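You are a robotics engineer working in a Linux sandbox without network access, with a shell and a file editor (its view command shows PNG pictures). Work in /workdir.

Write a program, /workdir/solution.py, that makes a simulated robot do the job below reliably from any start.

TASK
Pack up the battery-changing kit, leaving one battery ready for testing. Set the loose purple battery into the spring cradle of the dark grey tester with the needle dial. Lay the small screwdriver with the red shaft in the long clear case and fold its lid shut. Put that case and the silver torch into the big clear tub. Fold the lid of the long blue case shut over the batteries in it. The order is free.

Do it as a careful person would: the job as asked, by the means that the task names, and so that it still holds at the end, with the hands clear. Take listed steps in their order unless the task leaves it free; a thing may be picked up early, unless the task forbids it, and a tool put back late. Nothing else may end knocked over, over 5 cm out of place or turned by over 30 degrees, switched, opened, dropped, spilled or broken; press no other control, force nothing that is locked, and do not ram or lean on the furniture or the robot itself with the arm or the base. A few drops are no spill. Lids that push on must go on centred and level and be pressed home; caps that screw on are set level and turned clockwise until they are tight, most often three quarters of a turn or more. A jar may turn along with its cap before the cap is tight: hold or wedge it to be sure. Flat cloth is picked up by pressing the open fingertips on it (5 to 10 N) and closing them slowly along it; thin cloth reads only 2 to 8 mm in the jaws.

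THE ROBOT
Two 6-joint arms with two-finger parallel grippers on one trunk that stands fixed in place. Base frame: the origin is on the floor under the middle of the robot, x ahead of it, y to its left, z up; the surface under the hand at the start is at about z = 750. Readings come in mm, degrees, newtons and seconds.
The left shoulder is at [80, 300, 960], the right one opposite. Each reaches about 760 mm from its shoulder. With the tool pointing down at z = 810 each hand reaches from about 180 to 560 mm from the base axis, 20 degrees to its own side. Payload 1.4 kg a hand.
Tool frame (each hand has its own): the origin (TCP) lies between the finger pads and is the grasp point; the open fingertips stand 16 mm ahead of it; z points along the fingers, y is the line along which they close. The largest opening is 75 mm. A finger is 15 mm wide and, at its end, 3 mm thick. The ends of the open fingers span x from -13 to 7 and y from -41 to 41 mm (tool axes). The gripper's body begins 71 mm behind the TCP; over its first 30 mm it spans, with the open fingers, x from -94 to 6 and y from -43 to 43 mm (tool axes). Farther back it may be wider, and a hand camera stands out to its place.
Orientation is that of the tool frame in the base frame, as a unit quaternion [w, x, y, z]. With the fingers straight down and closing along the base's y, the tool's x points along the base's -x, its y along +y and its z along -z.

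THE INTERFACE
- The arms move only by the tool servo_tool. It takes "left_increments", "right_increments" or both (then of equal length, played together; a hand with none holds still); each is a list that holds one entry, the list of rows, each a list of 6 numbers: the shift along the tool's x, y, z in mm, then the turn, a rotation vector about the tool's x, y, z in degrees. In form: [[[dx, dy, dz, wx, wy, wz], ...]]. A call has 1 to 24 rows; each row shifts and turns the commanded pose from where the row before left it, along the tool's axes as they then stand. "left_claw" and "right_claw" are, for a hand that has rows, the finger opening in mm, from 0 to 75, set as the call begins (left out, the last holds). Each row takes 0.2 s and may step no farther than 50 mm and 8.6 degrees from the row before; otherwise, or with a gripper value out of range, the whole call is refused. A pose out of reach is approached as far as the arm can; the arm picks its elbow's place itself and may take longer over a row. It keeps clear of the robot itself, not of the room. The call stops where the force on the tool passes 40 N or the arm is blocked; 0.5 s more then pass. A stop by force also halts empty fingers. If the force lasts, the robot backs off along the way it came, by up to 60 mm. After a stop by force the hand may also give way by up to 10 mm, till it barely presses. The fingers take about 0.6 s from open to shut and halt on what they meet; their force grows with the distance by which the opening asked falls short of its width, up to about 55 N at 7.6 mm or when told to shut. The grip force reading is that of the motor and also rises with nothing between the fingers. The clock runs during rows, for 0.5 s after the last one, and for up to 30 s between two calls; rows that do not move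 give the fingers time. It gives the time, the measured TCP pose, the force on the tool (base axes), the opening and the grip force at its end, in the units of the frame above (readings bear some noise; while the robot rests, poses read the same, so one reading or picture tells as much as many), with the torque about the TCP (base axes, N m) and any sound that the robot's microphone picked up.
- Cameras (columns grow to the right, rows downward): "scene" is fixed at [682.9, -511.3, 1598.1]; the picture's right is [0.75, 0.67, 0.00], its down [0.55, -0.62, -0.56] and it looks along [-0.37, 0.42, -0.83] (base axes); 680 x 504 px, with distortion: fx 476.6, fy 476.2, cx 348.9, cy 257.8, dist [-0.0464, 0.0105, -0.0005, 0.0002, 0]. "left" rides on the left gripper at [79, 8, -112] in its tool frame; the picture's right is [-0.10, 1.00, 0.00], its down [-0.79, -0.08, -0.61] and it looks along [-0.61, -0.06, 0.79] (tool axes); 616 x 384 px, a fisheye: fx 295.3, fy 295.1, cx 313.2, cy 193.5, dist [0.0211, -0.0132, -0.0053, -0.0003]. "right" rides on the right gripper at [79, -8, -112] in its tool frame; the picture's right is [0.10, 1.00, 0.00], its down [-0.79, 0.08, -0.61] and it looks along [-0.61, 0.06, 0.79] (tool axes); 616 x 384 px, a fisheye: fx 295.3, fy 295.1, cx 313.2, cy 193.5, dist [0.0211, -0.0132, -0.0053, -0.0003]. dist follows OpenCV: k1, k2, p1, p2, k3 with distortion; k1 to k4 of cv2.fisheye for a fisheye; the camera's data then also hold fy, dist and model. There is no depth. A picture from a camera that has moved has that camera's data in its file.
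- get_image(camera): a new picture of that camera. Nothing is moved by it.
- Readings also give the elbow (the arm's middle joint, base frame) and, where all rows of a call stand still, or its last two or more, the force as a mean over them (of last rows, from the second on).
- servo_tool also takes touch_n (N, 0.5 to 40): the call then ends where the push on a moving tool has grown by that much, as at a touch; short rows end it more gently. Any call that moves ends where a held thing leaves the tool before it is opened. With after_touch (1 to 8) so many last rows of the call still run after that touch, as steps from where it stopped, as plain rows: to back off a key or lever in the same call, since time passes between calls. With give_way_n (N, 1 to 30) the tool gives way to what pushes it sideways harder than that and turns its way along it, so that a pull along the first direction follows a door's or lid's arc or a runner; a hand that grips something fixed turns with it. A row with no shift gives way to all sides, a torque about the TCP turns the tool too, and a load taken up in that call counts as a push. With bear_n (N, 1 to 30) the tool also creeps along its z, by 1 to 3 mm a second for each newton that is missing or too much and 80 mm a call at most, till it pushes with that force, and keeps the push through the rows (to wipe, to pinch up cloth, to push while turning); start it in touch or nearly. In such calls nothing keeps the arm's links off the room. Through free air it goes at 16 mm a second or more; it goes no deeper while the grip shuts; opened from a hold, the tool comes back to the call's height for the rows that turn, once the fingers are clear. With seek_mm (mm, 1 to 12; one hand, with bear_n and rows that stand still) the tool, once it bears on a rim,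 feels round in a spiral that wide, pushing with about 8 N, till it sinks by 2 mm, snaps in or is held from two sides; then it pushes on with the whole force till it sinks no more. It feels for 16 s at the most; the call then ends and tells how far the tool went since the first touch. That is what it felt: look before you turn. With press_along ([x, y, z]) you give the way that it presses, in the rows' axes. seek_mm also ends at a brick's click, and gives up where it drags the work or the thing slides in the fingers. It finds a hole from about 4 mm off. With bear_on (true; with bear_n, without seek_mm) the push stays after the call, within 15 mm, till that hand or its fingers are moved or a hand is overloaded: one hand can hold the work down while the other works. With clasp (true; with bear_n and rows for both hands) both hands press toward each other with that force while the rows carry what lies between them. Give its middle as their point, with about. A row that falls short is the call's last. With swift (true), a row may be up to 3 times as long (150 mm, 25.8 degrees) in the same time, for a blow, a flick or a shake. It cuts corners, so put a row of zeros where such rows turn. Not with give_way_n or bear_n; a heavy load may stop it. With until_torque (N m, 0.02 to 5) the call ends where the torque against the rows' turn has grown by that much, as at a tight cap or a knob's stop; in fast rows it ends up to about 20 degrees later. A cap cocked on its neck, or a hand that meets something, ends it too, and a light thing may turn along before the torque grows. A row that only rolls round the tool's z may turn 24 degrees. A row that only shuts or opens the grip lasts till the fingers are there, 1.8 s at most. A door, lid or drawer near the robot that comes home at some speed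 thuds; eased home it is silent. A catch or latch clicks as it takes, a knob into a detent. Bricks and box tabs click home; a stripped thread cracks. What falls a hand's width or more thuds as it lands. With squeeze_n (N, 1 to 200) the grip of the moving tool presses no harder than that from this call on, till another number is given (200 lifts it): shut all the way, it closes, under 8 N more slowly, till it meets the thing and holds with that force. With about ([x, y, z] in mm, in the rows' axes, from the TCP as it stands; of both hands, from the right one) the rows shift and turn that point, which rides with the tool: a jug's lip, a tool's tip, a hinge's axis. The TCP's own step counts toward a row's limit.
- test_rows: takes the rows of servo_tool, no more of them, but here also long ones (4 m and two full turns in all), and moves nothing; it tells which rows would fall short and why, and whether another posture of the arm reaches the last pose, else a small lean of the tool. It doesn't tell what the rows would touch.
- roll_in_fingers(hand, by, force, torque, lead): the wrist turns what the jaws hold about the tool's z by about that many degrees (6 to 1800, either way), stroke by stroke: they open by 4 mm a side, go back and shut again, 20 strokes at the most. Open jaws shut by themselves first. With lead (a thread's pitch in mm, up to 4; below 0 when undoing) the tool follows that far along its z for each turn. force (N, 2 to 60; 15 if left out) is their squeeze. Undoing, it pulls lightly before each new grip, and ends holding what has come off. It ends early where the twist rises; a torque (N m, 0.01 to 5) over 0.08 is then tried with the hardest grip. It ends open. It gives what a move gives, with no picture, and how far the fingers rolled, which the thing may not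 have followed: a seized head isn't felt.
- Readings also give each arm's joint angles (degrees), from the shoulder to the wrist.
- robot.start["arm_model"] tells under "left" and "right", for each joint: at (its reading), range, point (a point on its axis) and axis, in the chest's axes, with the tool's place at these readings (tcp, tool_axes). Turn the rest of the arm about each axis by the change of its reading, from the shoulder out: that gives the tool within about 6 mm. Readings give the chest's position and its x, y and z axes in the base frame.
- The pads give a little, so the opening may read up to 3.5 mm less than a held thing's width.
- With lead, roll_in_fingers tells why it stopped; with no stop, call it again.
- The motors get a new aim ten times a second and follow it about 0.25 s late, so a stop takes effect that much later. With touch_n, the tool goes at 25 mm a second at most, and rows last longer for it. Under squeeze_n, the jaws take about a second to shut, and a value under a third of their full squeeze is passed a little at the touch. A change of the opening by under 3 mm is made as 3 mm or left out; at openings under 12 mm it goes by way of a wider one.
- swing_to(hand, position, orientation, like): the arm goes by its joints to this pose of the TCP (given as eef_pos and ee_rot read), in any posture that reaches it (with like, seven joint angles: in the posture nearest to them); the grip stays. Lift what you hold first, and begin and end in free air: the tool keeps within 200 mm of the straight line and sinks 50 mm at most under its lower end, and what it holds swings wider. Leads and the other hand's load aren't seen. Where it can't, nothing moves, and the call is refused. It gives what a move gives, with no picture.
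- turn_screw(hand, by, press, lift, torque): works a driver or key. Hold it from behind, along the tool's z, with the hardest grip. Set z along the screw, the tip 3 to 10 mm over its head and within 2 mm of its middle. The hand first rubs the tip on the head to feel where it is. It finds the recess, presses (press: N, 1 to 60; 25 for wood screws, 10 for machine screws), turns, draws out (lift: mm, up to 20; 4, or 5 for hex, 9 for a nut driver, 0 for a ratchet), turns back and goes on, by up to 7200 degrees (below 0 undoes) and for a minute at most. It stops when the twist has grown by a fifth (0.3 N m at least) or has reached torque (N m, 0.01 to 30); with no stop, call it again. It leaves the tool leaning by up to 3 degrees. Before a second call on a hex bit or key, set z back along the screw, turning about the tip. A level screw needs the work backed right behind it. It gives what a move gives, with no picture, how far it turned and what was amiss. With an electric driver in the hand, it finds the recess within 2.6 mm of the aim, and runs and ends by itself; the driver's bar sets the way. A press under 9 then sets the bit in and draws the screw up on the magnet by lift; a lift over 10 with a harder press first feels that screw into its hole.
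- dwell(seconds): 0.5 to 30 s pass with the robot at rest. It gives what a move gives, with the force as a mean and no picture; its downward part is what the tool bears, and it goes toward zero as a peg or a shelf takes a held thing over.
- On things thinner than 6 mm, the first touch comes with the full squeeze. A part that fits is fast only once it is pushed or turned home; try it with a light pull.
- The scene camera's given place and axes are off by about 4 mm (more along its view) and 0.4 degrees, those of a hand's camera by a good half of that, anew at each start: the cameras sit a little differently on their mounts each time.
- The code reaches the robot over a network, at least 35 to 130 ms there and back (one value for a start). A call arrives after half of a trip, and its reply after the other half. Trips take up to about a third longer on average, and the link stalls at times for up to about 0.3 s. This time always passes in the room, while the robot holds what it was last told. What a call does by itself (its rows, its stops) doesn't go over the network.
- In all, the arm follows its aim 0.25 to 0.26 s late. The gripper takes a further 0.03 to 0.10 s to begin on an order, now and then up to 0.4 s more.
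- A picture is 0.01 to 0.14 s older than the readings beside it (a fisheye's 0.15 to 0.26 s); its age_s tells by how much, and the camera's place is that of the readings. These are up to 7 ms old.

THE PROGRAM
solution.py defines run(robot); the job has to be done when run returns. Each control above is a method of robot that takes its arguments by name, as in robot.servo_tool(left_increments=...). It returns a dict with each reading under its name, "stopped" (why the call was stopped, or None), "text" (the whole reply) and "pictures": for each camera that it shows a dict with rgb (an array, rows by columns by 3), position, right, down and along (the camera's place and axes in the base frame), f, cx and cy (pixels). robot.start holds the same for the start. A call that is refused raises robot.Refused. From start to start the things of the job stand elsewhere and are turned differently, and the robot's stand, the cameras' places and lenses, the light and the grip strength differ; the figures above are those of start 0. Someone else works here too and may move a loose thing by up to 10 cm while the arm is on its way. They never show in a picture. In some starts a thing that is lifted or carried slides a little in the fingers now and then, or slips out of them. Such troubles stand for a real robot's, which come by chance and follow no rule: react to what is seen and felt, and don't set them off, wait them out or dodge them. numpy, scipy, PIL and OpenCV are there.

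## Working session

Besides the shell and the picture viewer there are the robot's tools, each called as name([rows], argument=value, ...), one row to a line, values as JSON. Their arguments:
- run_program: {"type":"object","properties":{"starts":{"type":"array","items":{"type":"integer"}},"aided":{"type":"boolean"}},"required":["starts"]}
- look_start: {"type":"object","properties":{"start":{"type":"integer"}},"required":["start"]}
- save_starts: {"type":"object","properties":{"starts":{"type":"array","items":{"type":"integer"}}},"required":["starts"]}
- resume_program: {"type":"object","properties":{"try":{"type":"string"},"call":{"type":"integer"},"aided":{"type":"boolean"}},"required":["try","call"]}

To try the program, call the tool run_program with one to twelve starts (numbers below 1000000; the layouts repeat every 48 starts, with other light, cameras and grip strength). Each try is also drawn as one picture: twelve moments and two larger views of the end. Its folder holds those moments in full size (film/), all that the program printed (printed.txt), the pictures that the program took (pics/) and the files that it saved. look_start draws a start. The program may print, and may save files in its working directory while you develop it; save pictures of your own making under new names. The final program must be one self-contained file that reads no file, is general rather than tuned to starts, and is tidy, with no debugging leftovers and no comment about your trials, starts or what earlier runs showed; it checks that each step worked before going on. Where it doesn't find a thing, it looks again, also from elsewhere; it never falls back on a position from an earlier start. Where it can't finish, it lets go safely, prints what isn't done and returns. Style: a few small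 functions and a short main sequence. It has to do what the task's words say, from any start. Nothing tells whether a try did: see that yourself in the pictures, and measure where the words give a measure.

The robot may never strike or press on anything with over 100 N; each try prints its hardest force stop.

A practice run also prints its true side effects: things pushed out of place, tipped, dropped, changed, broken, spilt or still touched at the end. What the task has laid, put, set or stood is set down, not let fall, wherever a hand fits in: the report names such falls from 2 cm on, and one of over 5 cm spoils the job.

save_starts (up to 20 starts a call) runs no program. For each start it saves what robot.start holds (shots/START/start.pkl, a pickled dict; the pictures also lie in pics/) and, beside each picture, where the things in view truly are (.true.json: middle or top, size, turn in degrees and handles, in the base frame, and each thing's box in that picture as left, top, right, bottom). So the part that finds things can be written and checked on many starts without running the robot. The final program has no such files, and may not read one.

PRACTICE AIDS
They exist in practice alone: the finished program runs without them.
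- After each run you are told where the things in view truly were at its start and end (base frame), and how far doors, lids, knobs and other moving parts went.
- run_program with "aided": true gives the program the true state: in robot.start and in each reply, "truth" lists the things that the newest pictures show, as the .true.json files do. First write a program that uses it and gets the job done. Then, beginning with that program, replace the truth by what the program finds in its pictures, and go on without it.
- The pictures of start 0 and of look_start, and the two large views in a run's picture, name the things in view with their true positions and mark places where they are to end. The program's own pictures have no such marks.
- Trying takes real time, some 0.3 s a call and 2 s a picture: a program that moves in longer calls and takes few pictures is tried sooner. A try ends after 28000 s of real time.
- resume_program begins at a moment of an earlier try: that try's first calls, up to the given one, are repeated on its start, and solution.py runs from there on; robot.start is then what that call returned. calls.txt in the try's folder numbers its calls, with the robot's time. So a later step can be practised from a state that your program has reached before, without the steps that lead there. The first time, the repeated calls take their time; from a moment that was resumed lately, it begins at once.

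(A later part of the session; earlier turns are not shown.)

```bash
cd /workdir; cat src/h_bench.py src/i_carry.py
```

```text
# ---------------------------------------------------------------- the bench: both arms and the things

class Grasp(NamedTuple):
    """How a thing is taken across its length."""
    stations: tuple     # where along it
    height: float       # of the gripped line above its underside
    depth: float        # how far ahead of the TCP that line lies
    width: float
    opening: float      # of the jaws as they come down round it
    release: float      # of the jaws as they let it go
    rolls: tuple        # how far the hand may lean sideways as it picks
    keep_off: float = 0  # how far the fingers stay from its middle


class Thing:
    """A thing of the job; sure is the agreement from which a sighting of it counts."""

    def __init__(self, name, kind, sure, grasp=None):
        self.name, self.kind, self.sure, self.grasp = name, kind, sure, grasp
        self.pose, self.known, self.contents = None, False, []

    def move_to(self, pose):
        for thing in self.contents:
            thing.move_to(pose @ inv(self.pose) @ thing.pose)
        self.pose = pose

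    def lay(self, line, base):
        """Notes that it lies on a floor of the given height, under the line along which it was held."""
        self.move_to(shift([*line[:2, 3], base]) @ turn(heading(line[:3, 0]) * Z))

    def find(self, views, area=None, margin=0.0):
        """Looks for it within the area, or else round its last place, and tells whether it was seen."""
        base, hints = (TABLE, []) if self.pose is None else (self.pose[2, 3], [self.pose])
        reach = 115 + np.ptp(self.kind.bulk[:, 0]) / 2
        sighting = search(self.kind, views, area or (self.pose[:2, 3] - reach, self.pose[:2, 3] + reach), base, hints)
        if sighting.agreement < self.sure + margin:
            return False
        self.move_to(sighting.pose)
        self.known = True
        return True

    def points(self):
        return apply(self.pose, self.kind.bulk)

    def as_load(self, hold):
        """Its shape in the frame of the tool that holds it."""
        corners = np.vstack([part[0] for part in self.kind.parts])
        return balls(apply(hold @ shift(-self.grasp.height * Z), np.vstack([corners[::3], self.kind.bulk[::13]])))


class Bench:
    LOOKOUTS = np.array([           # joint angles from which either hand overlooks its half of the table
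        (8, 5, 105, 84, 90, 0), (48, 22, 84, 80, 80, 25), (25, 36, 64, 72, 100, -15),
        (3, 24, 86, 52, 90, -65), (-20, 16, 94, 78, 84, 5)])
    PARKED = np.array([-68, 21, 90, 68, 90, 0])

    def __init__(self, robot):
        self.robot, self.arms = robot, [Arm(robot, side) for side in ("left", "right")]
        self.screwdriver = Thing("screwdriver", SCREWDRIVER, 0.5, Grasp((-15, -40), 6.5, 11, 13, 28, 23, (0, 10, 20)))
        self.torch = Thing("torch", TORCH, 0.4, Grasp((-20, -45, 5), 17, 3, 30, 46, 38, (0, 12, 24)))
        self.battery = Thing("battery", BATTERY, 0.55, Grasp((-1,), 7, 12.5, 14, 25, 19, (0, 10, 20, 30)))
        self.clear_case = Thing("clear case", CLEAR_OPEN, 0.5, Grasp((26, -26, 38, -38), 14, 8, 68, 75, 75, (0,), 18))
        self.blue_case = Thing("blue case", BLUE_OPEN, 0.5)
        self.tester = Thing("tester", TESTER, 0.55)
        self.tub = Thing("tub", TUB, 0.45)
        self.things = [value for value in vars(self).values() if isinstance(value, Thing)]
        self.calibration = self.area = self.at_work = None

    def survey(self):
        """Shows the table to both hands' cameras, calibrates the arms on these pictures and finds the things."""
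        views = []
        for arm in self.arms[::-1]:
            own = [View(self.robot.start["pictures"][arm.side], arm.chain, arm.links)]
            for lookout in self.LOOKOUTS:
                arm.swing(lookout)
                own.append(self.picture(arm))
            arm.swing(self.PARKED)
            find_fingertips(arm.chain, own)
            views += own
        views.append(self.picture())
        self.calibration = Calibration([arm.chain for arm in self.arms], views)
        self.area = work_area(views)
        for thing in self.things:
            thing.find(views, self.area)

    def use(self, arm):
        """Gets the other arm out of the way."""
        if self.at_work not in (arm, None):
            self.at_work.swing(self.PARKED)
        self.at_work = arm

    def picture(self, arm=None):
        camera = arm.side if arm else "scene"
        picture = self.robot.get_image(camera=camera)["pictures"][camera]
        if not arm:
            return View(picture)
        arm.motors = arm.chain.inverse(camera_pose(picture) @ inv(arm.chain.mount), arm.motors)[0]
        return View(picture, arm.chain, arm.links, arm.gap)

    def look(self, arm):
        """A view from a hand's camera, which also serves to keep the calibration up to date."""
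        view = self.picture(arm)
        self.calibration.add(view)
        if arm.held:
            view.hide(placed(arm.pose @ arm.hold @ shift(-arm.held.grasp.height * Z), balls(arm.held.kind.bulk, 4)))
        return view

    def overlook(self):
        """A view from the scene camera."""
        view = self.picture()
        view.pose = self.calibration.survey[-1].pose
        for arm in self.arms:
            view.hide(arm.body())
        return view

    def locate(self, *things):
        """Looks again, from more and more places, for those of the things whose place is not known."""
        for thing in things:
            if not thing.known and not self.seek(thing):
                raise Trouble(f"the {thing.name} is nowhere to be seen")

    def seek(self, thing):
        last_place = np.array([400, 1, TABLE]) if thing.pose is None else thing.pose[:3, 3]
        views = []
        for arm in [arm for arm in self.arms if arm.held] or sorted(self.arms, key=lambda arm: norm(arm.chain.points[0] - last_place)):
            self.use(arm)
            for lookout in sorted(self.LOOKOUTS, key=lambda q: norm(arm.chain.forward(q)[0][:3, 3] - last_place)):
                arm.swing(lookout, claw=None if arm.held else 75)
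                views += [self.look(arm)]
                if len(views) > 1 and thing.find(views + [self.overlook()], self.area, margin=0.15):
                    return True
        return thing.find(views + [self.overlook()], self.area)

    def confirm(self, thing, views):
        """Checks that a thing is still about where it was, and gives the small correction of its pose."""
        before = thing.pose
        thing.known = thing.find(views)
        if not thing.known:
            raise Trouble(f"the {thing.name} is not to be seen where it was")
        if norm(thing.points() - apply(before, thing.kind.bulk), axis=1).max() > 15:
            raise Trouble(f"the {thing.name} has been moved")
        return thing.pose @ inv(before)

    def mind_tub(self, views):
        """Makes sure that the tub, the one tall thing, has not been moved into the way."""
        before = self.tub.pose
        if self.tub.known and self.tub.find(views, margin=0.1):
            if norm(difference(self.tub.pose, before)[:3]) > 15:
                raise Trouble("the tub has been moved")
            self.tub.move_to(before)

    def room(self, *without):
        return Room([thing.points() for thing in self.things if thing.known and thing not in without])
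# ---------------------------------------------------------------- planning to pick and place

BUDGET = 45
VIA_TABLE = Route(9)        # stands for laying a thing down somewhere else first


class Plan(NamedTuple):
    """A hold is the pose, in the tool's frame, of the line along which a thing is gripped."""
    cost: float
    arm: Arm
    hold: np.ndarray
    route: Route


class Detour(NamedTuple):
    cost: float
    plan: Plan
    pose: np.ndarray


class Spots(NamedTuple):
    """Where a thing may be laid: (cost, pose) pairs, the height of the floor there, and the room round it.

    sequel is a pose that the thing is to be brought to from there.
    """
    poses: list
    floor: float
    room: Room
    sequel: np.ndarray = None


def both_ways(values):
    return np.unique([sign * value for value in values for sign in (1, -1)])


def holds(grasp):
    """The ways to hold a thing, as (cost, hold) pairs."""
    for x, flip, pitch in itertools.product(grasp.stations, (0, 180), both_ways((0, 11, 22, 32, 42))):
        hold = shift(grasp.depth * Z) @ inv(shift(x * X) @ turn(pitch * Y) @ turn(flip * Z) @ DOWN)
        covered = apply(inv(hold), [[5, 0, 16], [6, 0, 0], [-5, 0, 16], [-20, 0, 1]])[:, 0]
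        if not grasp.keep_off or min(covered * np.sign(x)) > grasp.keep_off:
            yield abs(abs(x) - abs(grasp.stations[0])) / 20 + (pitch / 20) ** 2, hold


def tools_at(thing, poses, hold, rolls):
    """The tool's poses with the held thing at each of the poses and the hand leaning sideways by each roll."""
    leans = np.array([shift(thing.grasp.height * Z) @ turn(roll * X) @ inv(hold) for roll in rolls])
    return (np.array(poses)[:, None] @ leans).reshape(-1, 4, 4)


def pick_route(arm, thing, pose, hold, room, budget):
    rolls = both_ways(thing.grasp.rolls)
    goals = raised(tools_at(thing, [pose], hold, rolls), hand_shape(thing.grasp.width + 2), pose[2, 3] + 1)
    return best_route(arm.chain, (rolls / 12) ** 2, goals, hand_shape(thing.grasp.opening), room, budget)


def place_route(arm, thing, hold, spots, budget):
    hand, load = hand_shape(thing.grasp.release), thing.as_load(hold)
    rolls = both_ways((0, 10, 19, 27, 36) if any(thing.grasp.rolls) else (0, 10, 19, 27))
    costs, poses = zip(*spots.poses)
    costs = np.add.outer(costs, (rolls / (25 if any(thing.grasp.rolls) else 13)) ** 2).ravel()
    goals = raised(tools_at(thing, poses, hold, rolls), np.vstack([hand, load]), spots.floor)
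    if spots.sequel is not None:
        ends = tools_at(thing, [spots.sequel], hold, rolls)
        costs += np.where(arm.chain.may_reach(shift(-8 * arm.inward(ends[0])) @ ends),
                          spots.room.crowding(ends, hand[hand[:, 2] < -5]), np.inf)
    brushing = load + 0.07 * (load.mean(0) - load)
    return best_route(arm.chain, costs, goals, np.vstack([hand, brushing]), spots.room, budget)


def plan_carry(bench, thing, spots, budget=BUDGET, detour=VIA_TABLE):
    """The best arm, hold and way to pick a thing up so that it can be laid on one of the spots."""
    room = bench.room(thing)

    def rate(option, budget):
        arm, hold = option
        pick = pick_route(arm, thing, thing.pose, hold, room, budget) or detour
        place = pick and place_route(arm, thing, hold, spots, budget - pick.cost)
        return place and Plan(pick.cost + place.cost, arm, hold, pick)

    return cheapest([(cost, (arm, hold)) for arm in bench.arms for cost, hold in holds(thing.grasp)], rate, budget)


def plan_detour(bench, thing, plan):
    """A plan to lay a thing where the plan's arm can take it with the plan's hold, and that spot."""
    room, (edge, _), shape = bench.room(thing), bench.area[0], balls(thing.kind.bulk[::7], 10)
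    poses = np.array([flat_pose(*where) for where in lattice(edge + np.arange(60, 400, 40), np.arange(-120, 330, 40), np.arange(0, 360, 20))])
    poses = poses[plan.arm.chain.may_reach(shift(-25 * plan.arm.inward(thing.pose)) @ tools_at(thing, poses, plan.hold, [0]))]
    costs = room.crowding(poses, shape) + [norm(difference(pose, thing.pose) / [150, 150, 150, 90, 90, 90]) for pose in poses]

    def rate(pose, budget):
        pick = pick_route(plan.arm, thing, pose, plan.hold, room, budget)
        first = pick and plan_carry(bench, thing, Spots([(0, pose)], TABLE, room), budget - pick.cost, None)
        return first and Detour(first.cost + pick.cost, first, pose)

    return cheapest([(costs[i], poses[i]) for i in np.argsort(costs)[:40]], rate, BUDGET)


# ---------------------------------------------------------------- picking and placing

def approach(bench, arm, thing, route, close_look=True, claw=None):
    """Goes down a route till just short of its goal, looking at the thing that it leads to; gives the corrected goal."""
    bench.use(arm)
    arm.swing(arm.chain.motors_for(route.top)[0], claw=None if arm.held else 75)
    views = [bench.look(arm), bench.overlook()]
    if thing is not bench.tub:
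        bench.mind_tub(views)
    change = bench.confirm(thing, views if thing is bench.tub else views[:1]) if thing else np.eye(4)
    arm.way_out = [route.top]
    arm.slide(change @ route.near, rest=2, claw=claw)
    if close_look:
        change = bench.confirm(thing, [bench.look(arm), views[0]]) @ change
    arm.way_out = [change @ route.near, route.top]
    arm.settle(change @ route.near, tolerance=2)
    return change @ route.goal


def pick(bench, thing, plan):
    arm, grasp = plan.arm, thing.grasp
    goal = approach(bench, arm, thing, plan.route, claw=grasp.opening)
    arm.slide(goal, pace=8)
    arm.settle(goal)
    arm.set_jaws(0, squeeze_n=30)
    if not grasp.width - 5 < arm.gap < grasp.width + 3:
        arm.set_jaws(grasp.opening)
        thing.known = False
        raise Trouble(f"the jaws missed the {thing.name}")
    line = inv(arm.pose) @ thing.pose @ shift(grasp.height * Z)
    along, across = unit(line[:3, 0] * [1, 0, 1]), np.sign(line[1, 1]) * Y
    arm.take(thing, frame([along, across, np.cross(along, across)], line[:3, 3] * [1, 0, 1]))
    arm.way_out = [shift(20 * Z) @ arm.pose] + arm.way_out[1:]
    arm.withdraw()


def let_go(arm, base):
    """Opens the jaws and notes where the thing now lies."""
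    thing, line = arm.held, arm.pose @ arm.hold
    arm.take(None)
    thing.lay(line, base)
    arm.relax()
    arm.set_jaws(thing.grasp.release)


def put_down(bench, arm, spots, target=None, close_look=False):
    thing = arm.held
    route = place_route(arm, thing, arm.hold, spots, np.inf)
    if not route:
        raise Trouble(f"there is no way to lay the {thing.name} down as it is held")
    goal = approach(bench, arm, target, route, close_look)
    arm.slide(goal, pace=8)
    arm.settle(goal, tolerance=2, tries=2)
    let_go(arm, spots.floor)
    arm.withdraw(rest=2)
    thing.known = thing.find([bench.look(arm)], margin=-0.15)
    if not thing.known:
        raise Trouble(f"the {thing.name} is not to be seen where it was laid")


def take_up(bench, thing, spots):
    """Gets a thing into a hand that can lay it on one of the spots, and gives that hand's arm."""
    for arm in bench.arms:
        if arm.held is thing:
            return arm
    bench.locate(thing)
    plan = plan_carry(bench, thing, spots)
    if plan and plan.route.goal is None:
        detour = plan_detour(bench, thing, plan)
        if detour:
            pick(bench, thing, detour.plan)
            put_down(bench, detour.plan.arm, Spots([(0, detour.pose)], TABLE, bench.room(thing)))
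        plan = plan_carry(bench, thing, spots, detour=None)
    if not plan:
        raise Trouble(f"neither hand can take the {thing.name} to its place")
    pick(bench, thing, plan)
    return plan.arm
```

```bash
cd /workdir; cat src/j_steps.py src/k_main.py src/z_dev.py; cat build.py ed.py
```

```text
# ---------------------------------------------------------------- the steps of the job

CASE_FLOOR, TUB_FLOOR, CRADLE_FLOOR, RAILS = TABLE + 4, TABLE + 7, TABLE + 10, TABLE + 13.5


def either_end(pose):
    return [pose, pose @ turn(180 * Z)]


def stow_screwdriver(bench):
    screwdriver, case = bench.screwdriver, bench.clear_case
    bench.locate(case, screwdriver)
    spots = Spots([(cost, pose) for cost, y in ((0, -8), (0.7, -14)) for pose in either_end(case.pose @ shift([0, y, 4]))],
                  CASE_FLOOR, bench.room(screwdriver))
    put_down(bench, take_up(bench, screwdriver, spots), spots, case, close_look=True)
    if np.any(abs(apply(inv(case.pose), screwdriver.points())[:, :2]) > [106, 34]):
        raise Trouble("the screwdriver does not lie in the clear case")
    bench.things.remove(screwdriver)


class Stroke(NamedTuple):
    """A route to behind an open lid, and the poses that lead from there down onto the shut lid."""
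    cost: float
    arm: Arm
    route: Route
    arc: np.ndarray


def plan_stroke(bench, case, size):
    _, width, height = size
    tips = np.array([apply(case.pose @ hinge(width, height, angle), [0, 13 - width / 2, height + 10])
                     for angle in np.linspace(120, 0, 13)])
    hand, room, others = hand_shape(0), bench.room(), bench.room(case)

    def rate(option, budget):
        arm, yaw, lean = option
        bearing = heading(tips[6] - arm.chain.points[0])
        arc = np.array([shift(tip) for tip in tips - tips[6]]) @ leaning(arm.chain, tips[6], bearing + yaw, lean) @ shift(-15 * Z)
        if any(arm.chain.reaches(pose) is None for pose in arc[::4]):
            return None
        cost = others.crowding(arc, hand).max()
        route = route_to(arm.chain, arc[0], hand, room, budget - cost)
        return route and Stroke(cost + route.cost, arm, route, arc)

    return cheapest([((lean / 15) ** 2 + abs(yaw) / 100, (arm, yaw, lean)) for arm in bench.arms
                     for yaw in both_ways((0, 35, 70, 100)) for lean in (0, 10, 20, 30, 40)], rate, BUDGET)


def shut_lid(bench, case, size, shut):
    bench.locate(case)
    stroke = plan_stroke(bench, case, size)
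    if not stroke:
        raise Trouble(f"neither hand can get behind the lid of the {case.name}")
    arm = stroke.arm
    arc = approach(bench, arm, case, stroke.route, close_look=False, claw=0) @ inv(stroke.arc[0]) @ stroke.arc
    arm.slide(arc[0], pace=12)
    arm.way_out = [raised(arc[-1], hand_shape(0), FREE_AIR)]
    arm.follow(arc[1:])
    latched = "click" in arm.reply["text"] or any(
        arm.press(shift(-4 * Z) @ arc[-1], force) < 1 or "click" in arm.reply["text"] for force in (4, 8, 12))
    arm.way_out = [shift(30 * Z) @ arc[-1], stroke.route.top]
    arm.withdraw(rest=2)
    arm.set_jaws(75)
    views = [bench.look(arm), bench.overlook()]
    case.kind = max(case.kind, shut, key=lambda kind: fit_outline(kind, case.pose, views).agreement)
    case.known = case.find(views[:1])
    if case.kind is not shut or not latched:
        raise Trouble(f"the lid of the {case.name} is not shut")


def shut_clear_case(bench):
    shut_lid(bench, bench.clear_case, CLEAR_SIZE, CLEAR_SHUT)


def shut_blue_case(bench):
    shut_lid(bench, bench.blue_case, BLUE_SIZE, BLUE_SHUT)


def case_spots(bench, side):
    poses = either_end(bench.tub.pose @ turn(side * Z) @ shift([0, -24, 7]))
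    return Spots([(0, pose) for pose in poses], TUB_FLOOR, bench.room(bench.clear_case))


def torch_spots(bench, case_pose):
    """Places on the tub's floor beside a case that has the given pose."""
    case, tub = bench.clear_case, bench.tub
    side = min(range(0, 360, 90), key=lambda side: apply(inv(tub.pose @ turn(side * Z)), case_pose[:3, 3])[1])
    poses = [(abs(x) / 30, pose) for x in (-14, 0, 14) for y in (42, 52, 60)
             for pose in either_end(tub.pose @ turn(side * Z) @ shift([x, y, 7]))]
    others = [thing.points() for thing in bench.things if thing not in (case, bench.torch) and thing.known]
    return Spots(poses, TUB_FLOOR, Room(others + [apply(case_pose, case.kind.bulk)]))


class Side(NamedTuple):
    cost: float
    angle: float


def stow_case(bench):
    def rate(side, budget):
        spots = case_spots(bench, side)
        first = plan_carry(bench, bench.clear_case, spots, budget)
        second = first and plan_carry(bench, bench.torch, torch_spots(bench, spots.poses[0][1]), budget - first.cost)
        return second and Side(first.cost + second.cost, side)

    bench.locate(bench.tub, bench.clear_case, bench.torch)
    side = cheapest([(0, side) for side in range(0, 360, 90)], rate, 2 * BUDGET)
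    if not side:
        raise Trouble("neither hand reaches into the tub")
    spots = case_spots(bench, side.angle)
    put_down(bench, take_up(bench, bench.clear_case, spots), spots, bench.tub)
    bench.tub.contents.append(bench.clear_case)


def stow_torch(bench):
    bench.locate(bench.tub, bench.torch)
    spots = torch_spots(bench, bench.clear_case.pose)
    put_down(bench, take_up(bench, bench.torch, spots), spots, bench.tub)


def in_cradle(tester, x, z, tilt):
    """The battery's pose with the middle of its plus end at x and z and its minus end raised by tilt."""
    return tester.pose @ shift([x, 0, z]) @ turn(tilt * Y) @ shift([-25, 0, -7])


def insert_battery(bench):
    """Sets the battery's plus end against the cradle's plate and levels it, which pushes the spring back."""
    battery, tester = bench.battery, bench.tester
    spots = Spots([(0, in_cradle(tester, 19, 21, 18))], CRADLE_FLOOR, bench.room(battery), in_cradle(tester, 26, 19, 0))
    arm = take_up(bench, battery, spots)
    route = place_route(arm, battery, arm.hold, spots, np.inf)
    if not route:
        raise Trouble("there is no way to set the battery in as it is held")
    goal = approach(bench, arm, tester, route)
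    grip = inv(in_cradle(tester, 19, 21, 18)) @ goal
    arm.slide(shift(6 * Z) @ goal, pace=8)
    arm.settle(shift(6 * Z) @ goal)
    arm.slide(goal, pace=3)
    arm.settle(goal, tolerance=2, tries=2)
    arm.slide(in_cradle(tester, 27, 21, 18) @ grip, pace=3)
    levelling = raised([in_cradle(tester, 27.5, 21 - 4 * share, 18 - 19 * share) @ grip for share in np.linspace(0, 1, 8)],
                       hand_shape(14), RAILS - 1)
    arm.follow(levelling)
    arm.press(levelling[-1], 4)
    let_go(arm, CRADLE_FLOOR)
    arm.way_out[0] = levelling[-1] @ shift(-32 * Z)
    arm.slide(arm.way_out[0], pace=8, rest=2)
    return arm


def press_battery(arm, tester, x):
    """Presses on the battery with the fingertips astride it, and gives how far it stands above its seat there."""
    along = apply(inv(tester.pose), [arm.pose[:3, 3], arm.pose[:3, 3] + arm.pose[:3, 2]])
    pitch = np.arcsin(along[1, 0] - along[0, 0])
    astride = shift(apply(tester.pose, [x, 0, 17]) - apply(arm.pose, [0, 0, 16 + 5.7 / np.cos(pitch) + 5 * abs(np.tan(pitch))])) @ arm.pose
    above = astride @ shift(-14 * Z)
    arm.slide(above, pace=10, claw=8)
    arm.settle(above)
    arm.slide(astride, pace=5)
    left_over = arm.press(astride, 6)
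    arm.relax()
    arm.slide(above, pace=6)
    return left_over


def load_battery(bench):
    battery, tester = bench.battery, bench.tester
    bench.locate(tester, battery)
    arm = insert_battery(bench)
    tester.find([bench.look(arm)])
    left_over = [press_battery(arm, tester, x) for x in (-9, 9)]
    arm.withdraw(rest=2, claw=75)
    view = bench.look(arm)
    tester.find([view])
    battery.move_to(in_cradle(tester, 26, 17, 0))
    battery.known = battery.find([view])
    offset = difference(battery.pose, in_cradle(tester, 26, 17, 0))
    say("   seat", left_over, offset)
    if not battery.known or max(left_over) > 2.5 or norm(offset[:3]) > 5 or norm(offset[3:]) > 6:
        raise Trouble("the battery does not sit in the cradle")
# ---------------------------------------------------------------- the job

def attempt(bench, step, tries=3):
    """Takes a step, beginning it anew after trouble, and tells whether it got done."""
    for _ in range(tries):
        try:
            step(bench)
            return True
        except Trouble as trouble:
            print(f"{step.__name__}: {trouble}")
    return False


STEPS = [shut_blue_case, stow_screwdriver, shut_clear_case, load_battery, stow_case, stow_torch]


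def run(robot):
    bench = Bench(robot)
    bench.survey()
    for step in STEPS:
        attempt(bench, step)
    bench.use(None)
# ---- dev hooks
import pickle, time, traceback, os
np.set_printoptions(precision=1, suppress=True, linewidth=220)
LOG, SHOTS, CALLS = open("log.txt", "w"), [], [0]
_print = print
def say(*a): _print(*a, file=LOG, flush=True)
def print(*a): _print(*a); say("!!", *a)
def short(p): return "(%.1f %.1f %.1f)" % tuple(p[:3, 3])
class Spy:
    def __init__(s, robot): s.r, s.start, s.Refused, s.truth, s.t = robot, robot.start, robot.Refused, None, 0
    def __getattr__(s, n):
        def f(**k):
            r = getattr(s.r, n)(**k); CALLS[0] += 1; s.truth = r.get("truth", s.truth); s.t = r.get("t", s.t); return r
        return f
def wrap(owner, name, after):
    d = owner if isinstance(owner, dict) else None
    old = d[name] if d is not None else getattr(owner, name)
    def new(*a, **k):
        t = time.process_time(); r = old(*a, **k); after(r, time.process_time() - t, *a, **k); return r
    new.__name__ = name
    if d is not None: d[name] = new
    else: setattr(owner, name, new)
def watch(truth):
    return ["%s %s" % (t["name"][:9], "%s y%s ft%s" % (t["centre"], t["yaw"], t["foot_top_z"]) if "foot_top_z" in t else t["now"] if "now" in t else "%s y%s" % (t.get("top"), t.get("yaw")))
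            for t in truth or [] if t["name"] in DEV.get("watch", [])]
LAST = {}
def changes(truth):
    out = []
    for i, t in enumerate(truth or []):
        if t["name"] == "new battery" or "duster" in t["name"]: continue
        now = (t["now"],) if "now" in t else (*t.get("centre", t.get("top")), t.get("yaw", 0))
        key = t["name"], "now" in t, "centre" in t
        if key == ("clear case", False, False): continue
        if key in LAST and np.abs(np.subtract(now, LAST[key])).max() > (0.25 if "now" in t else 1.1):
            out.append("%s>%s%s" % (t["name"].replace("doubtful ", "").replace("small ", "").replace("clear plastic ", "").replace("clear case", "case").replace(" cradle", "")[:12], ",".join("%g" % a for a in now), "/%g" % np.ptp(t["foot_top_z"]) if "foot_top_z" in t else ""))
        elif key in LAST: continue
        LAST[key] = now
    return out
TRUE = {"screwdriver": ("small screwdriver", 7), "torch": ("torch", 22), "battery": ("doubtful battery", 7), "clear case": ("clear case", 9.5)}
def in_hand(s, truth):
    if not s.held: return []
    name, z = TRUE[s.held.name]
    t = [t for t in truth or [] if t["name"] == name and "centre" in t]
    if not t: return []
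    mine = s.pose @ s.hold @ shift((z - s.held.grasp.height) * Z); t = t[0]
    return ["inhand %s yaw %.0f span %.0f/%.0f" % (apply(inv(mine), t["centre"]), (t["yaw"] - heading(mine[:3, 0]) + 90) % 180 - 90, np.ptp(t["foot_top_z"]), np.ptp(apply(mine, s.held.kind.bulk)[:, 2]))]
_note = Arm.note
def note(s, reply):
    _note(s, reply)
    if hasattr(s, "aim"):
        extra = [l for l in reply["text"].splitlines() if not l.startswith(("left_", "right_", "t:", "chest", "truth")) and l.strip() and "joints allow" not in l]
        extra += changes(reply.get("truth")) + in_hand(s, reply.get("truth"))
        p = s.pose
        say("  #%d t%.1f %s" % (CALLS[0], reply["t"], s.side[0]), short(p), "z", p[:3, 2] * 100, "F", np.array(reply[s.side + "_contact_force"]), "gap", s.gap, reply[s.side + "_gripper_force"], " | ".join(extra)[:300])
Arm.note = note
wrap(Arm, "press", lambda r, t, s, goal, force: say("   pressed", force, difference(s.pose, goal)))
wrap(Arm, "settle", lambda r, t, s, goal, **k: say("   settled", difference(s.pose, goal), "lag", (s.aim - s.motors).round(2)))
def _shot(v, t, b, arm=None):
    SHOTS.append(dict(view=v, call=CALLS[0], side=arm and arm.side, truth=b.robot.truth, gap=arm and arm.gap, held=arm and arm.held and arm.held.name, hold=arm and arm.hold,
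                      things={x.name: x.pose for x in b.things}))
    for old in SHOTS[:-1]: freeze(old, keep=True)
def freeze(d, keep=False):
    v = d.get("view")
    if v is not None:
        d.update(lens=v.lens, pose=v.pose, links=v.links, own=v.own_error, errors=v.chain and v.chain.errors.copy())
        if not keep or v.grain is not None or len(SHOTS) > 12: d.pop("view")
wrap(Bench, "picture", _shot)
wrap(Bench, "overlook", lambda v, t, b: say("   scene %d" % (len(SHOTS) - 1)))
wrap(Bench, "look", lambda v, t, b, arm=None: say("   look %d (#%d) own" % (len(SHOTS) - 1, CALLS[0]), v.own_error.round(2).tolist(), "matches", sum(len(m) for k, m in b.calibration.matches.items() if v in k), "%.1fs" % t, *changes(b.robot.truth)))
wrap(globals(), "search", lambda r, t, kind, views, area, base, hints=(): say("   search", [n for n, k in globals().items() if k is kind][:1], short(r.pose), "yaw %.1f agree %.2f" % (heading(r.pose[:3, 0]), r.agreement), "moved", difference(r.pose, hints[0])[[0, 1, 5]] if len(hints) else "", "%.1fs" % t))
def _route(r): return "NONE" if not r else "cost %.1f" % r.cost + ("" if r.goal is None else " goal " + short(r.goal) + " x %s z %s" % (r.goal[:3, 0] * 100, r.goal[:3, 2] * 100))
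_approach = approach
def approach(bench, arm, thing, route, *a, **k):
    say(" approach", arm.side, thing and thing.name, "holding", arm.held and arm.held.name, _route(route)); return _approach(bench, arm, thing, route, *a, **k)
def save_state(bench, name):
    robot = bench.robot; C = bench.calibration
    ix = {v: i for i, v in enumerate(C.views)}
    state = dict(call=CALLS[0], chains=[vars(a.chain) for a in bench.arms],
                 arms=[dict(aim=a.aim, way_out=a.way_out, held=a.held and a.held.name, hold=a.hold) for a in bench.arms],
                 views=[(v.lens, v.chain and C.chains.index(v.chain), v.links, v.own_error, v.pose, np.packbits(v.clear > 0)) for v in C.views], n=len(C.survey),
                 matches={(ix[a], ix[b]): m for (a, b), m in C.matches.items()}, area=bench.area, at_work=bench.at_work and bench.at_work.side,
                 things={t.name: (t.pose, t.known, [n for n, k in globals().items() if k is t.kind][0]) for t in bench.things})
    pickle.dump(state, open("state_%s.pkl" % name, "wb")); say("== state", name, "at call", CALLS[0])
def load_state(robot, path):
    st = pickle.load(open(path, "rb")); CALLS[0] = st["call"]
    bench = Bench.__new__(Bench); _init = Chain.__init__
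    chains = dict(zip(("left", "right"), st["chains"]))
    Chain.__init__ = lambda s, start, side: vars(s).update(chains[side])
    bench.__init__(robot); Chain.__init__ = _init
    bench.things = [t for t in bench.things if t.name in st["things"]]
    for t in bench.things: t.pose, t.known, k = st["things"][t.name]; t.kind = globals()[k]; t.known = bool(t.known)
    for a, d in zip(bench.arms, st["arms"]):
        a.aim, a.way_out = d["aim"], d["way_out"]; a.take(next((t for t in bench.things if t.name == d["held"]), None), d["hold"])
    C = bench.calibration = Calibration.__new__(Calibration); C.chains = [a.chain for a in bench.arms]; C.views = []
    for lens, c, links, own, pose, clear in st["views"]:
        v = View(lens); v.chain, v.links, v.own_error, v.pose = None if c is None else C.chains[c], links, own, pose
        v.clear = np.uint8(np.unpackbits(clear)[:v.red.size].reshape(v.red.shape)); map_grain(v); C.views.append(v)
    C.survey = C.views[:st["n"]]; C.matches = {(C.views[i], C.views[j]): m for (i, j), m in st["matches"].items()}
    bench.area = st["area"]; bench.at_work = next((a for a in bench.arms if a.side == st["at_work"]), None)
    return bench
_attempt = attempt
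def attempt(bench, step, *a, **k):
    if DEV.get("states"): save_state(bench, step.__name__)
    say("==", step.__name__, "t", bench.robot.t, "call", CALLS[0]); return _attempt(bench, step, *a, **k)
_run = run
def run(robot):
    robot = Spy(robot)
    try:
        if DEV.get("steps"):
            if DEV.get("resume"): bench = load_state(robot, DEV["resume"])
            else: bench = Bench(robot); bench.survey()
            for name in DEV["steps"]: attempt(bench, globals()[name], DEV.get("tries", 2))
        else: _run(robot)
    except Exception: print(traceback.format_exc())
    finally:
        for d in SHOTS: freeze(d)
        pickle.dump((robot.start, SHOTS), open("shots.pkl", "wb")); say("end t", robot.t, "cpu", time.process_time(), "MB", __import__("resource").getrusage(0).ru_maxrss // 1024)
import glob,sys
parts=[open(f).read().strip('\n') for f in sorted(glob.glob('/workdir/src/[a-y]_*.py'))]
s='\n\n\n'.join(parts)+'\n'
if sys.argv[1:]!=['final']:
    s+='\n\nDEV = %s\n'%(sys.argv[1] if sys.argv[1:] else '{}')+open('/workdir/src/z_dev.py').read()
    for f in sys.argv[2:]: s+='\n'+open(f).read()
open('/workdir/solution.py','w').write(s); compile(s,'solution.py','exec'); print(s.count('\n'),'lines')
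def sub(f,a,b):
    f='/workdir/src/'+[n for n in __import__('os').listdir('/workdir/src') if n.startswith(f+'_')][0]
    s=open(f).read(); assert s.count(a)==1,(f,s.count(a),a); open(f,'w').write(s.replace(a,b))
```

```bash
cd /workdir; cat fake.py dev.py lg.sh bl.sh par.sh t40.py t41.py t42.py t43.py t31.py
```

```text
# a kinematic stand-in for the robot with perfect perception, to shake out code errors and plans
exec(open("dev.py").read())
class Fake:
    class Refused(Exception): pass
    def __init__(s,n):
        s.start=start(n); s.k={h:Chain(s.start,h) for h in ('left','right')}; s.q={h:k.home.copy() for h,k in s.k.items()}; s.gap={h:75 for h in s.k}; s.t=0; s.calls=0; s.bench=None
    def servo_tool(s,**k):
        r={'stopped':None,'text':''}; s.calls+=1
        for h,c in s.k.items():
            if h+'_increments' in k:
                rows=k[h+'_increments'][0]; assert 1<=len(rows)<=24; s.t+=0.2*len(rows)+0.6; p=c.forward(s.q[h])[0]
                for row in rows:
                    assert norm(row[:3])<=50 and norm(row[3:])<=8.6
                    p=p@step_pose(np.array(row)); s.q[h],miss=c.inverse(p,s.q[h])
                    if miss>3: print('   short',h,round(miss),s.q[h])
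                if h+'_claw' in k:
                    s.gap[h]=k[h+'_claw']
                    if 'squeeze_n' in k: s.gap[h]=s.width
            p=c.forward(s.q[h])[0]; x=Rotation.from_matrix(p[:3,:3]).as_quat()
            r.update({h+'_eef_pos':p[:3,3],h+'_ee_rot':[x[3],*x[:3]],h+'_joint angles':np.insert(s.q[h],2,0),h+'_finger_gap':s.gap[h],h+'_contact_force':[0,0,0],h+'_gripper_force':0})
        r['t']=s.t; return r
Arm.FRICTION=Arm.FRICTION*0
Bench.look=Bench.overlook=lambda s,arm=None:None
say=lambda *a:0
fit_outline=lambda kind,*a:Sighting(None,any(kind is k for k in (CLEAR_SHUT,BLUE_SHUT)))
_press=Arm.press
Arm.press=lambda *a:min(_press(*a),-4)
Thing.find=lambda s,*a,**k:True
_pick=pick
def pick(bench,thing,plan): bench.robot.width=thing.grasp.width; PICKS.append('%s:%s'%(thing.name[:5],plan.arm.side[0])); _pick(bench,thing,plan)
if __name__=='__main__':
  for n in (range(int(sys.argv[1]),48,2) if len(sys.argv)==2 else map(int,sys.argv[2:])):
    r=Fake(n); b=Bench(r); T=truth(n); PICKS=[]; t=time.time()
    for th,nm in zip(b.things,('small screwdriver','torch','doubtful battery','clear case','blue case','tester cradle','clear plastic tub')): th.pose=truepose(T[nm]); th.known=True
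    for a in b.arms: a.chain.errors[16]=-1
    e=b.tester.pose[0,3]-369; b.area=(e,-720),(e+600,620)
    for a in b.arms:
        for l in [*b.LOOKOUTS,b.PARKED]: a.swing(l)
    t0=r.t; ok=[attempt(b,st,1) for st in STEPS]
    print(n,'ok' if all(ok) else ok,PICKS,'sim %.0f+%.0f calls %d cpu %.1f'%(t0,r.t-t0,r.calls,time.time()-t),flush=True)
import glob,pickle,time,sys,json
for f in sorted(glob.glob('/workdir/src/[a-y]_*.py')): exec(compile(open(f).read(),f,'exec'))
from mont import mont
np.set_printoptions(precision=2,suppress=True,linewidth=200)
def bright(i,g=0.7): return np.clip(255*(i/255.)**g,0,255).astype(np.uint8)[...,::-1].copy()
def old_views(run):
    st,sc,log=pickle.load(open(run+'/log.pkl','rb'))
    ch={h:Chain(st,h) for h in ('left','right')}; V=[View(sc['pictures']['scene'])]
    for h,r,p,c in log:
        k=ch[h]; q,_=k.inverse(camera_pose(p)@inv(k.mount),np.array(r[h+'_joint angles'])[k.used]); qc,_=k.inverse(c,q)
        V.append(View(p,k,q+k.sag(q)-k.PLAY*np.tanh((qc-q)/0.1))); V[-1].q=q; V[-1].lag=qc-q
    return st,list(ch.values()),V
import geo
from tr import truth,start
def onplane(v,uv,z): return geo.onplane(v.lens,v.pose,uv,z)
def button(v,c):
    uv=v.project(np.array(c,float)); H,W=v.red.shape
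    if not(10<uv[0]<W-10 and 10<uv[1]<H-10): return None
    m=((v.blue<-0.45)&(v.light>-0.5)).astype(np.uint8); n,l,s,ce=cv2.connectedComponentsWithStats(m)
    ok=[i for i in range(1,n) if s[i,4]>6 and norm(onplane(v,ce[i],c[2])-c)<40]
    if not ok: return None
    i=max(ok,key=lambda i:-v.blue[l==i].min())
    return (onplane(v,ce[i],c[2]-1)-c)[:2]
def calibrated(run):
    st,ch,V=old_views(run); [find_fingertips(k,[v for v in V if v.chain is k][:6]) for k in ch]; C=Calibration(ch,V); return st,ch,V,C
def plane(v,F,xs,ys,z,img=None):
    P=apply(F,lattice(xs,ys,[z])).reshape(len(xs),len(ys),3)
    return sample(v.rgb if img is None else img,v.project(P))
def loadposes(f):
    V=[]
    for l,p in pickle.load(open(f,'rb')): V.append(View(l)); V[-1].pose=p
    return V
def gridded(img,xs,ys,every=5,k=1,lab=10):
    img=np.ascontiguousarray(img); o=img.copy()
    for i,x in enumerate(xs):
        if abs(x/every-round(x/every))<1e-4:
            cv2.line(o,(0,i*k),(o.shape[1],i*k),(0,255,0),1)
            if round(x)%lab==0: cv2.putText(img,'%d'%round(x),(0,i*k+4),0,0.4,(0,255,255),1); cv2.putText(o,'%d'%round(x),(0,i*k+4),0,0.4,(0,255,255),1)
    for j,y in enumerate(ys):
        if abs(y/every-round(y/every))<1e-4:
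            cv2.line(o,(j*k,0),(j*k,o.shape[0]),(0,255,0),1)
            if round(y)%lab==0: cv2.putText(img,'%d'%round(y),(j*k-8,10),0,0.4,(0,255,255),1); cv2.putText(o,'%d'%round(y),(j*k-8,10),0,0.4,(0,255,255),1)
    return cv2.addWeighted(img,0.85,o,0.15,0)
def tomo(V,F,axis,along,us,zs,ch=lambda v:np.log(v.rgb.mean(2)+5)):
    acc=0;cnt=0
    for v in V:
        P=lattice(us,along,zs).reshape(len(us),len(along),len(zs),3) if axis=='y' else lattice(along,us,zs).reshape(len(along),len(us),len(zs),3).transpose(1,0,2,3)
        g=sample(ch(v),v.project(apply(F,P)),np.nan); g=np.nanmedian(g,1).astype(np.float32)
        gz,gu=np.gradient(g.T); e=np.hypot(gu,gz)/abs(us[1]-us[0]); ok=np.isfinite(e); acc=acc+np.sqrt(np.nan_to_num(e)); cnt=cnt+ok
    a=acc/np.maximum(cnt,1); return cv2.cvtColor(np.clip((a-np.percentile(a,5))/(a.max()-np.percentile(a,5))*255,0,255).astype(np.uint8),cv2.COLOR_GRAY2BGR)
def loadviews(run,f):
    st=pickle.load(open(run+'/log.pkl','rb')); ch={h:Chain(st[0],h) for h in ('left','right')}; L=pickle.load(open(f,'rb')); V=[]
    for (l,p),h in zip(L,[None]+[e[0] for e in st[2]]): V.append(View(l,ch.get(h))); V[-1].pose=p
    return V
KINDS={'doubtful battery':BATTERY,'tester cradle':TESTER,'small screwdriver':SCREWDRIVER,'torch':TORCH,'clear plastic tub':TUB,'clear case':CLEAR_OPEN,'blue case':BLUE_OPEN}
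def truepose(t): return flat_pose(*t.get('centre',t.get('top'))[:2],t['yaw'])
def drawn(v,kind,pose,size=200,k=3,im=None):
    c=v.project(apply(pose,kind.bulk.mean(0))); P=np.vstack([v.project(apply(pose,outline(v,pose,p[0],96))) for p in kind.parts])
    lo,hi=P.min(0),P.max(0); c=(lo+hi)/2; k=size/(max(hi-lo)+16)
    M=np.array([[k,0,size/2-k*c[0]],[0,k,size/2-k*c[1]]]); im=cv2.warpAffine(bright(np.float32(v.rgb)*(0.6+0.4*v.clear[...,None])),M,(size,size),flags=cv2.INTER_CUBIC)
    for p in P@M[:,:2].T+M[:,2]: cv2.circle(im,tuple(np.int32(p*16)),12,(0,255,0),-1,cv2.LINE_AA,4)
    return im
def shots(run):
    st,S=pickle.load(open(run+'/shots.pkl','rb'))
    try: ch={h:Chain(st,h) for h in ('left','right')}
    except Exception: s0=start(int(run.split('start')[1])); ch={h:Chain(s0,h) for h in ('left','right')}
    def get(i):
        s=S[i]; k=ch.get(s['side'])
        if k: k.errors=s['errors']
        v=View(s['lens'],k,s['links'],s['gap'] or 0); v.pose=s['pose']; v.shot=s; return v
    return get,S
def tile(ims,n,f='v/a.png'):
    h,w=max(i.shape[0] for i in ims),max(i.shape[1] for i in ims)
    ims=[np.pad(i,((0,h-i.shape[0]),(0,w-i.shape[1]),(0,0))) for i in ims]
    while len(ims)%n: ims.append(ims[0]*0)
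    cv2.imwrite(f,np.vstack([np.hstack(ims[i:i+n]) for i in range(0,len(ims),n)]))
# compact log view: lg.sh run from to
sed -n "${2:-1},${3:-9999}p" runs/$1/log.txt | sed -E -e 's/tester cr/T/g; s/\.0\b//g; s/ +/ /g; s/\[ /[/g; s/ lag \[[^]]*\]//; s/ own \[[^]]*\]//; s/ [0-9.]+s$//; s/\. / /g; s/\.\]/]/g' | cut -c1-${W:-210}
# battery insertion part of a log
awk '/approach .* tester holding battery/{f=1} f{print} /seat|!!/{if(f)exit}' runs/$1/log.txt | grep -v -E "scene|TUB|look [0-9]" | sed -E -e 's/\.0\b//g; s/ +/ /g; s/\[ /[/g; s/ lag \[[^]]*\]//; s/ own \[[^]]*\]//; s/ [0-9.]+s$//; s/\. / /g; s/\.\]/]/g; s/ t[0-9.]+ [lr] / /; s/ z \[[^]]*\] F/ F/; s/np.float64//g; s/([0-9]\.[0-9])[0-9]+/\1/g' | cut -c1-${W:-170}
export OMP_NUM_THREADS=1 OPENBLAS_NUM_THREADS=1
timeout 550 python3 $1 0 > o1.txt 2>&1 & timeout 550 python3 $1 1 > o2.txt 2>&1; wait; sort -n -s o1.txt o2.txt
import re,sys,glob,numpy as np
np.set_printoptions(precision=1,suppress=True,linewidth=200)
for f in sorted(glob.glob('runs/%s_*/log.txt'%sys.argv[1])):
    cur=[];name=None;out=[]
    for l in list(open(f))+['gap 75 ']:
        m=re.search(r'holding (\w+)',l)
        if m and m[1]!='None': name=m[1]
        m=re.search(r'gap ([\d.]+) .*inhand \[([^\]]*)\] yaw (-?\d+) span (\d+)/(\d+)',l)
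        if m: cur.append([*map(float,m[2].split()),float(m[3]),int(m[4])-int(m[5]),float(m[1])])
        elif 'gap' in l and cur:
            a=np.array(cur); cur=[]
            out.append('%s z %s tilt %s gap %.1f>%.1f'%(name[:3] if name else '?',' '.join('%d'%round(v) for v in a[[0,1,len(a)//2,-2],2]) if len(a)>2 else a[:,2],' '.join('%d'%v for v in a[[0,len(a)//2,-1],4]),a[0,5],a[-1,5]))
    print(f.split('/')[1][4:],' | '.join(out))
from dev import *
import resource
def resurvey(run):
    st,S=pickle.load(open(run+'/shots.pkl','rb')); ch={h:Chain(st,h) for h in ('left','right')}; V=[]
    for k,h in enumerate(('right','left')):
        q=np.array(st[h+'_joint angles'])[ch[h].used]; q=ch[h].inverse(camera_pose(st['pictures'][h])@inv(ch[h].mount),q)[0]
        own=[View(st['pictures'][h],ch[h],q+ch[h].sag(q))]+[View(s['lens'],ch[h],s['links']) for s in S[5*k:5*k+5]]
        find_fingertips(ch[h],own); V+=own
    V.append(View(S[10]['lens'])); C=Calibration(list(ch.values()),V); return ch,V,C,S
if __name__=='__main__':
  for n in (5,6,9,14):
    t=time.time(); ch,V,C,S=resurvey('runs/015_start%d'%n); t1=time.time(); area=work_area(V); T=truth(n)
    print(n,'%.1fs'%(t1-t),'vs old',np.abs([difference(v.pose,s['pose'])[:3] for v,s in zip(V[1:6]+V[7:],S)]).max(0),end=' ')
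    for name,k in KINDS.items():
        r=search(k,V,area,TABLE); d=difference(r.pose,truepose(T[name])); print('%s %.0f %.0f %.0f %.2f;'%(name.split()[-1][:4],d[0],d[1],(d[5]+k.symmetry/2)%k.symmetry-k.symmetry/2,r.agreement),end=' ')
    print('%.1fs'%(time.time()-t1),resource.getrusage(0).ru_maxrss//1024)
from dev import *
from t41 import resurvey
# dataset: (view, pose guess, freedoms, tag)
D=[]
for run in ['015_start5','015_start6','015_start9','015_start14','012_start0','012_start1']:
    get,S=shots('runs/'+run)
    for i,s in enumerate(S):
        if i<11 or not s['side']: continue
        v=None
        if s['held']=='battery':
            v=get(i); tool=v.pose@inv(v.chain.true_mount(v.chain.errors)); D.append((v,tool@s['hold']@shift(-7*Z),'hand',run,i))
        elif s['things']['battery'] is not None and not s['held']:
            P=s['things']['battery']
            if norm(P[:3,3]-s['pose'][:3,3])<300:
                v=get(i)
                if v.shows(v.project(P[:3,3]+7*Z)): D.append((v,P,'table' if P[2,3]<752 else 'cradle',run,i))
pickle.dump([(v.lens,v.pose,v.clear,P,*r) for v,P,*r in D],open('bat.pkl','wb')); print([d[2] for d in D])
from dev import *
D=[]
for lens,pose,clear,P,tag,run,i in pickle.load(open('bat.pkl','rb')):
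    v=View(lens); v.pose,v.clear=pose,clear; D.append((v,P,tag,run,i))
def kind(c1,c2,x=(-25,9.5,9.3,22.3)): return Kind([(rod((x[0],7,7),(x[1],7,7)),PURPLE._replace(contrast=c1)),(rod((x[2],7,7),(x[3],7,7)),PALE._replace(contrast=c2))],BATTERY.bulk)
if __name__=='__main__':
  for c1 in [PURPLE.contrast,(0,0,0,1,1,0),(0,0,0,1.2,.6,0),(1,-2,1,0,0,0),(.7,-1.4,.7,.5,.5,0)]:
    for c2 in [PALE.contrast,(0,0,1,0,0,0),(0,.6,.4,0,0,0),(0,.5,0,-.7,0,0),(0,.6,0,-.5,.4,0)]:
        k=kind(c1,c2); R={}
        for v,P,tag,run,i in D:
            r=fit_outline(k,P,[v],FLAT if tag!='hand' else np.eye(6)[[0,1,5]],(12,8,5,3,3)); R.setdefault(tag,[]).append(r.agreement)
        print(c1[:5],c2[:5],*['%s %.2f %.2f'%(t,np.mean(a),np.percentile(a,15)) for t,a in sorted(R.items())])
from dev import *
st,S=pickle.load(open(sys.argv[1]+'/shots.pkl','rb'))
ims=[]
for i in eval(sys.argv[2]):
    im=bright(S[i]['lens']['rgb'].astype(np.float32))
    im=cv2.resize(im[60:330,150:480],None,fx=2,fy=2,interpolation=cv2.INTER_CUBIC); cv2.putText(im,str(i),(5,25),0,0.8,(0,255,255),2); ims.append(im)
n=3
while len(ims)%n: ims.append(ims[0]*0)
cv2.imwrite('v/a.png',np.vstack([np.hstack(ims[i:i+n]) for i in range(0,len(ims),n)]))
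```

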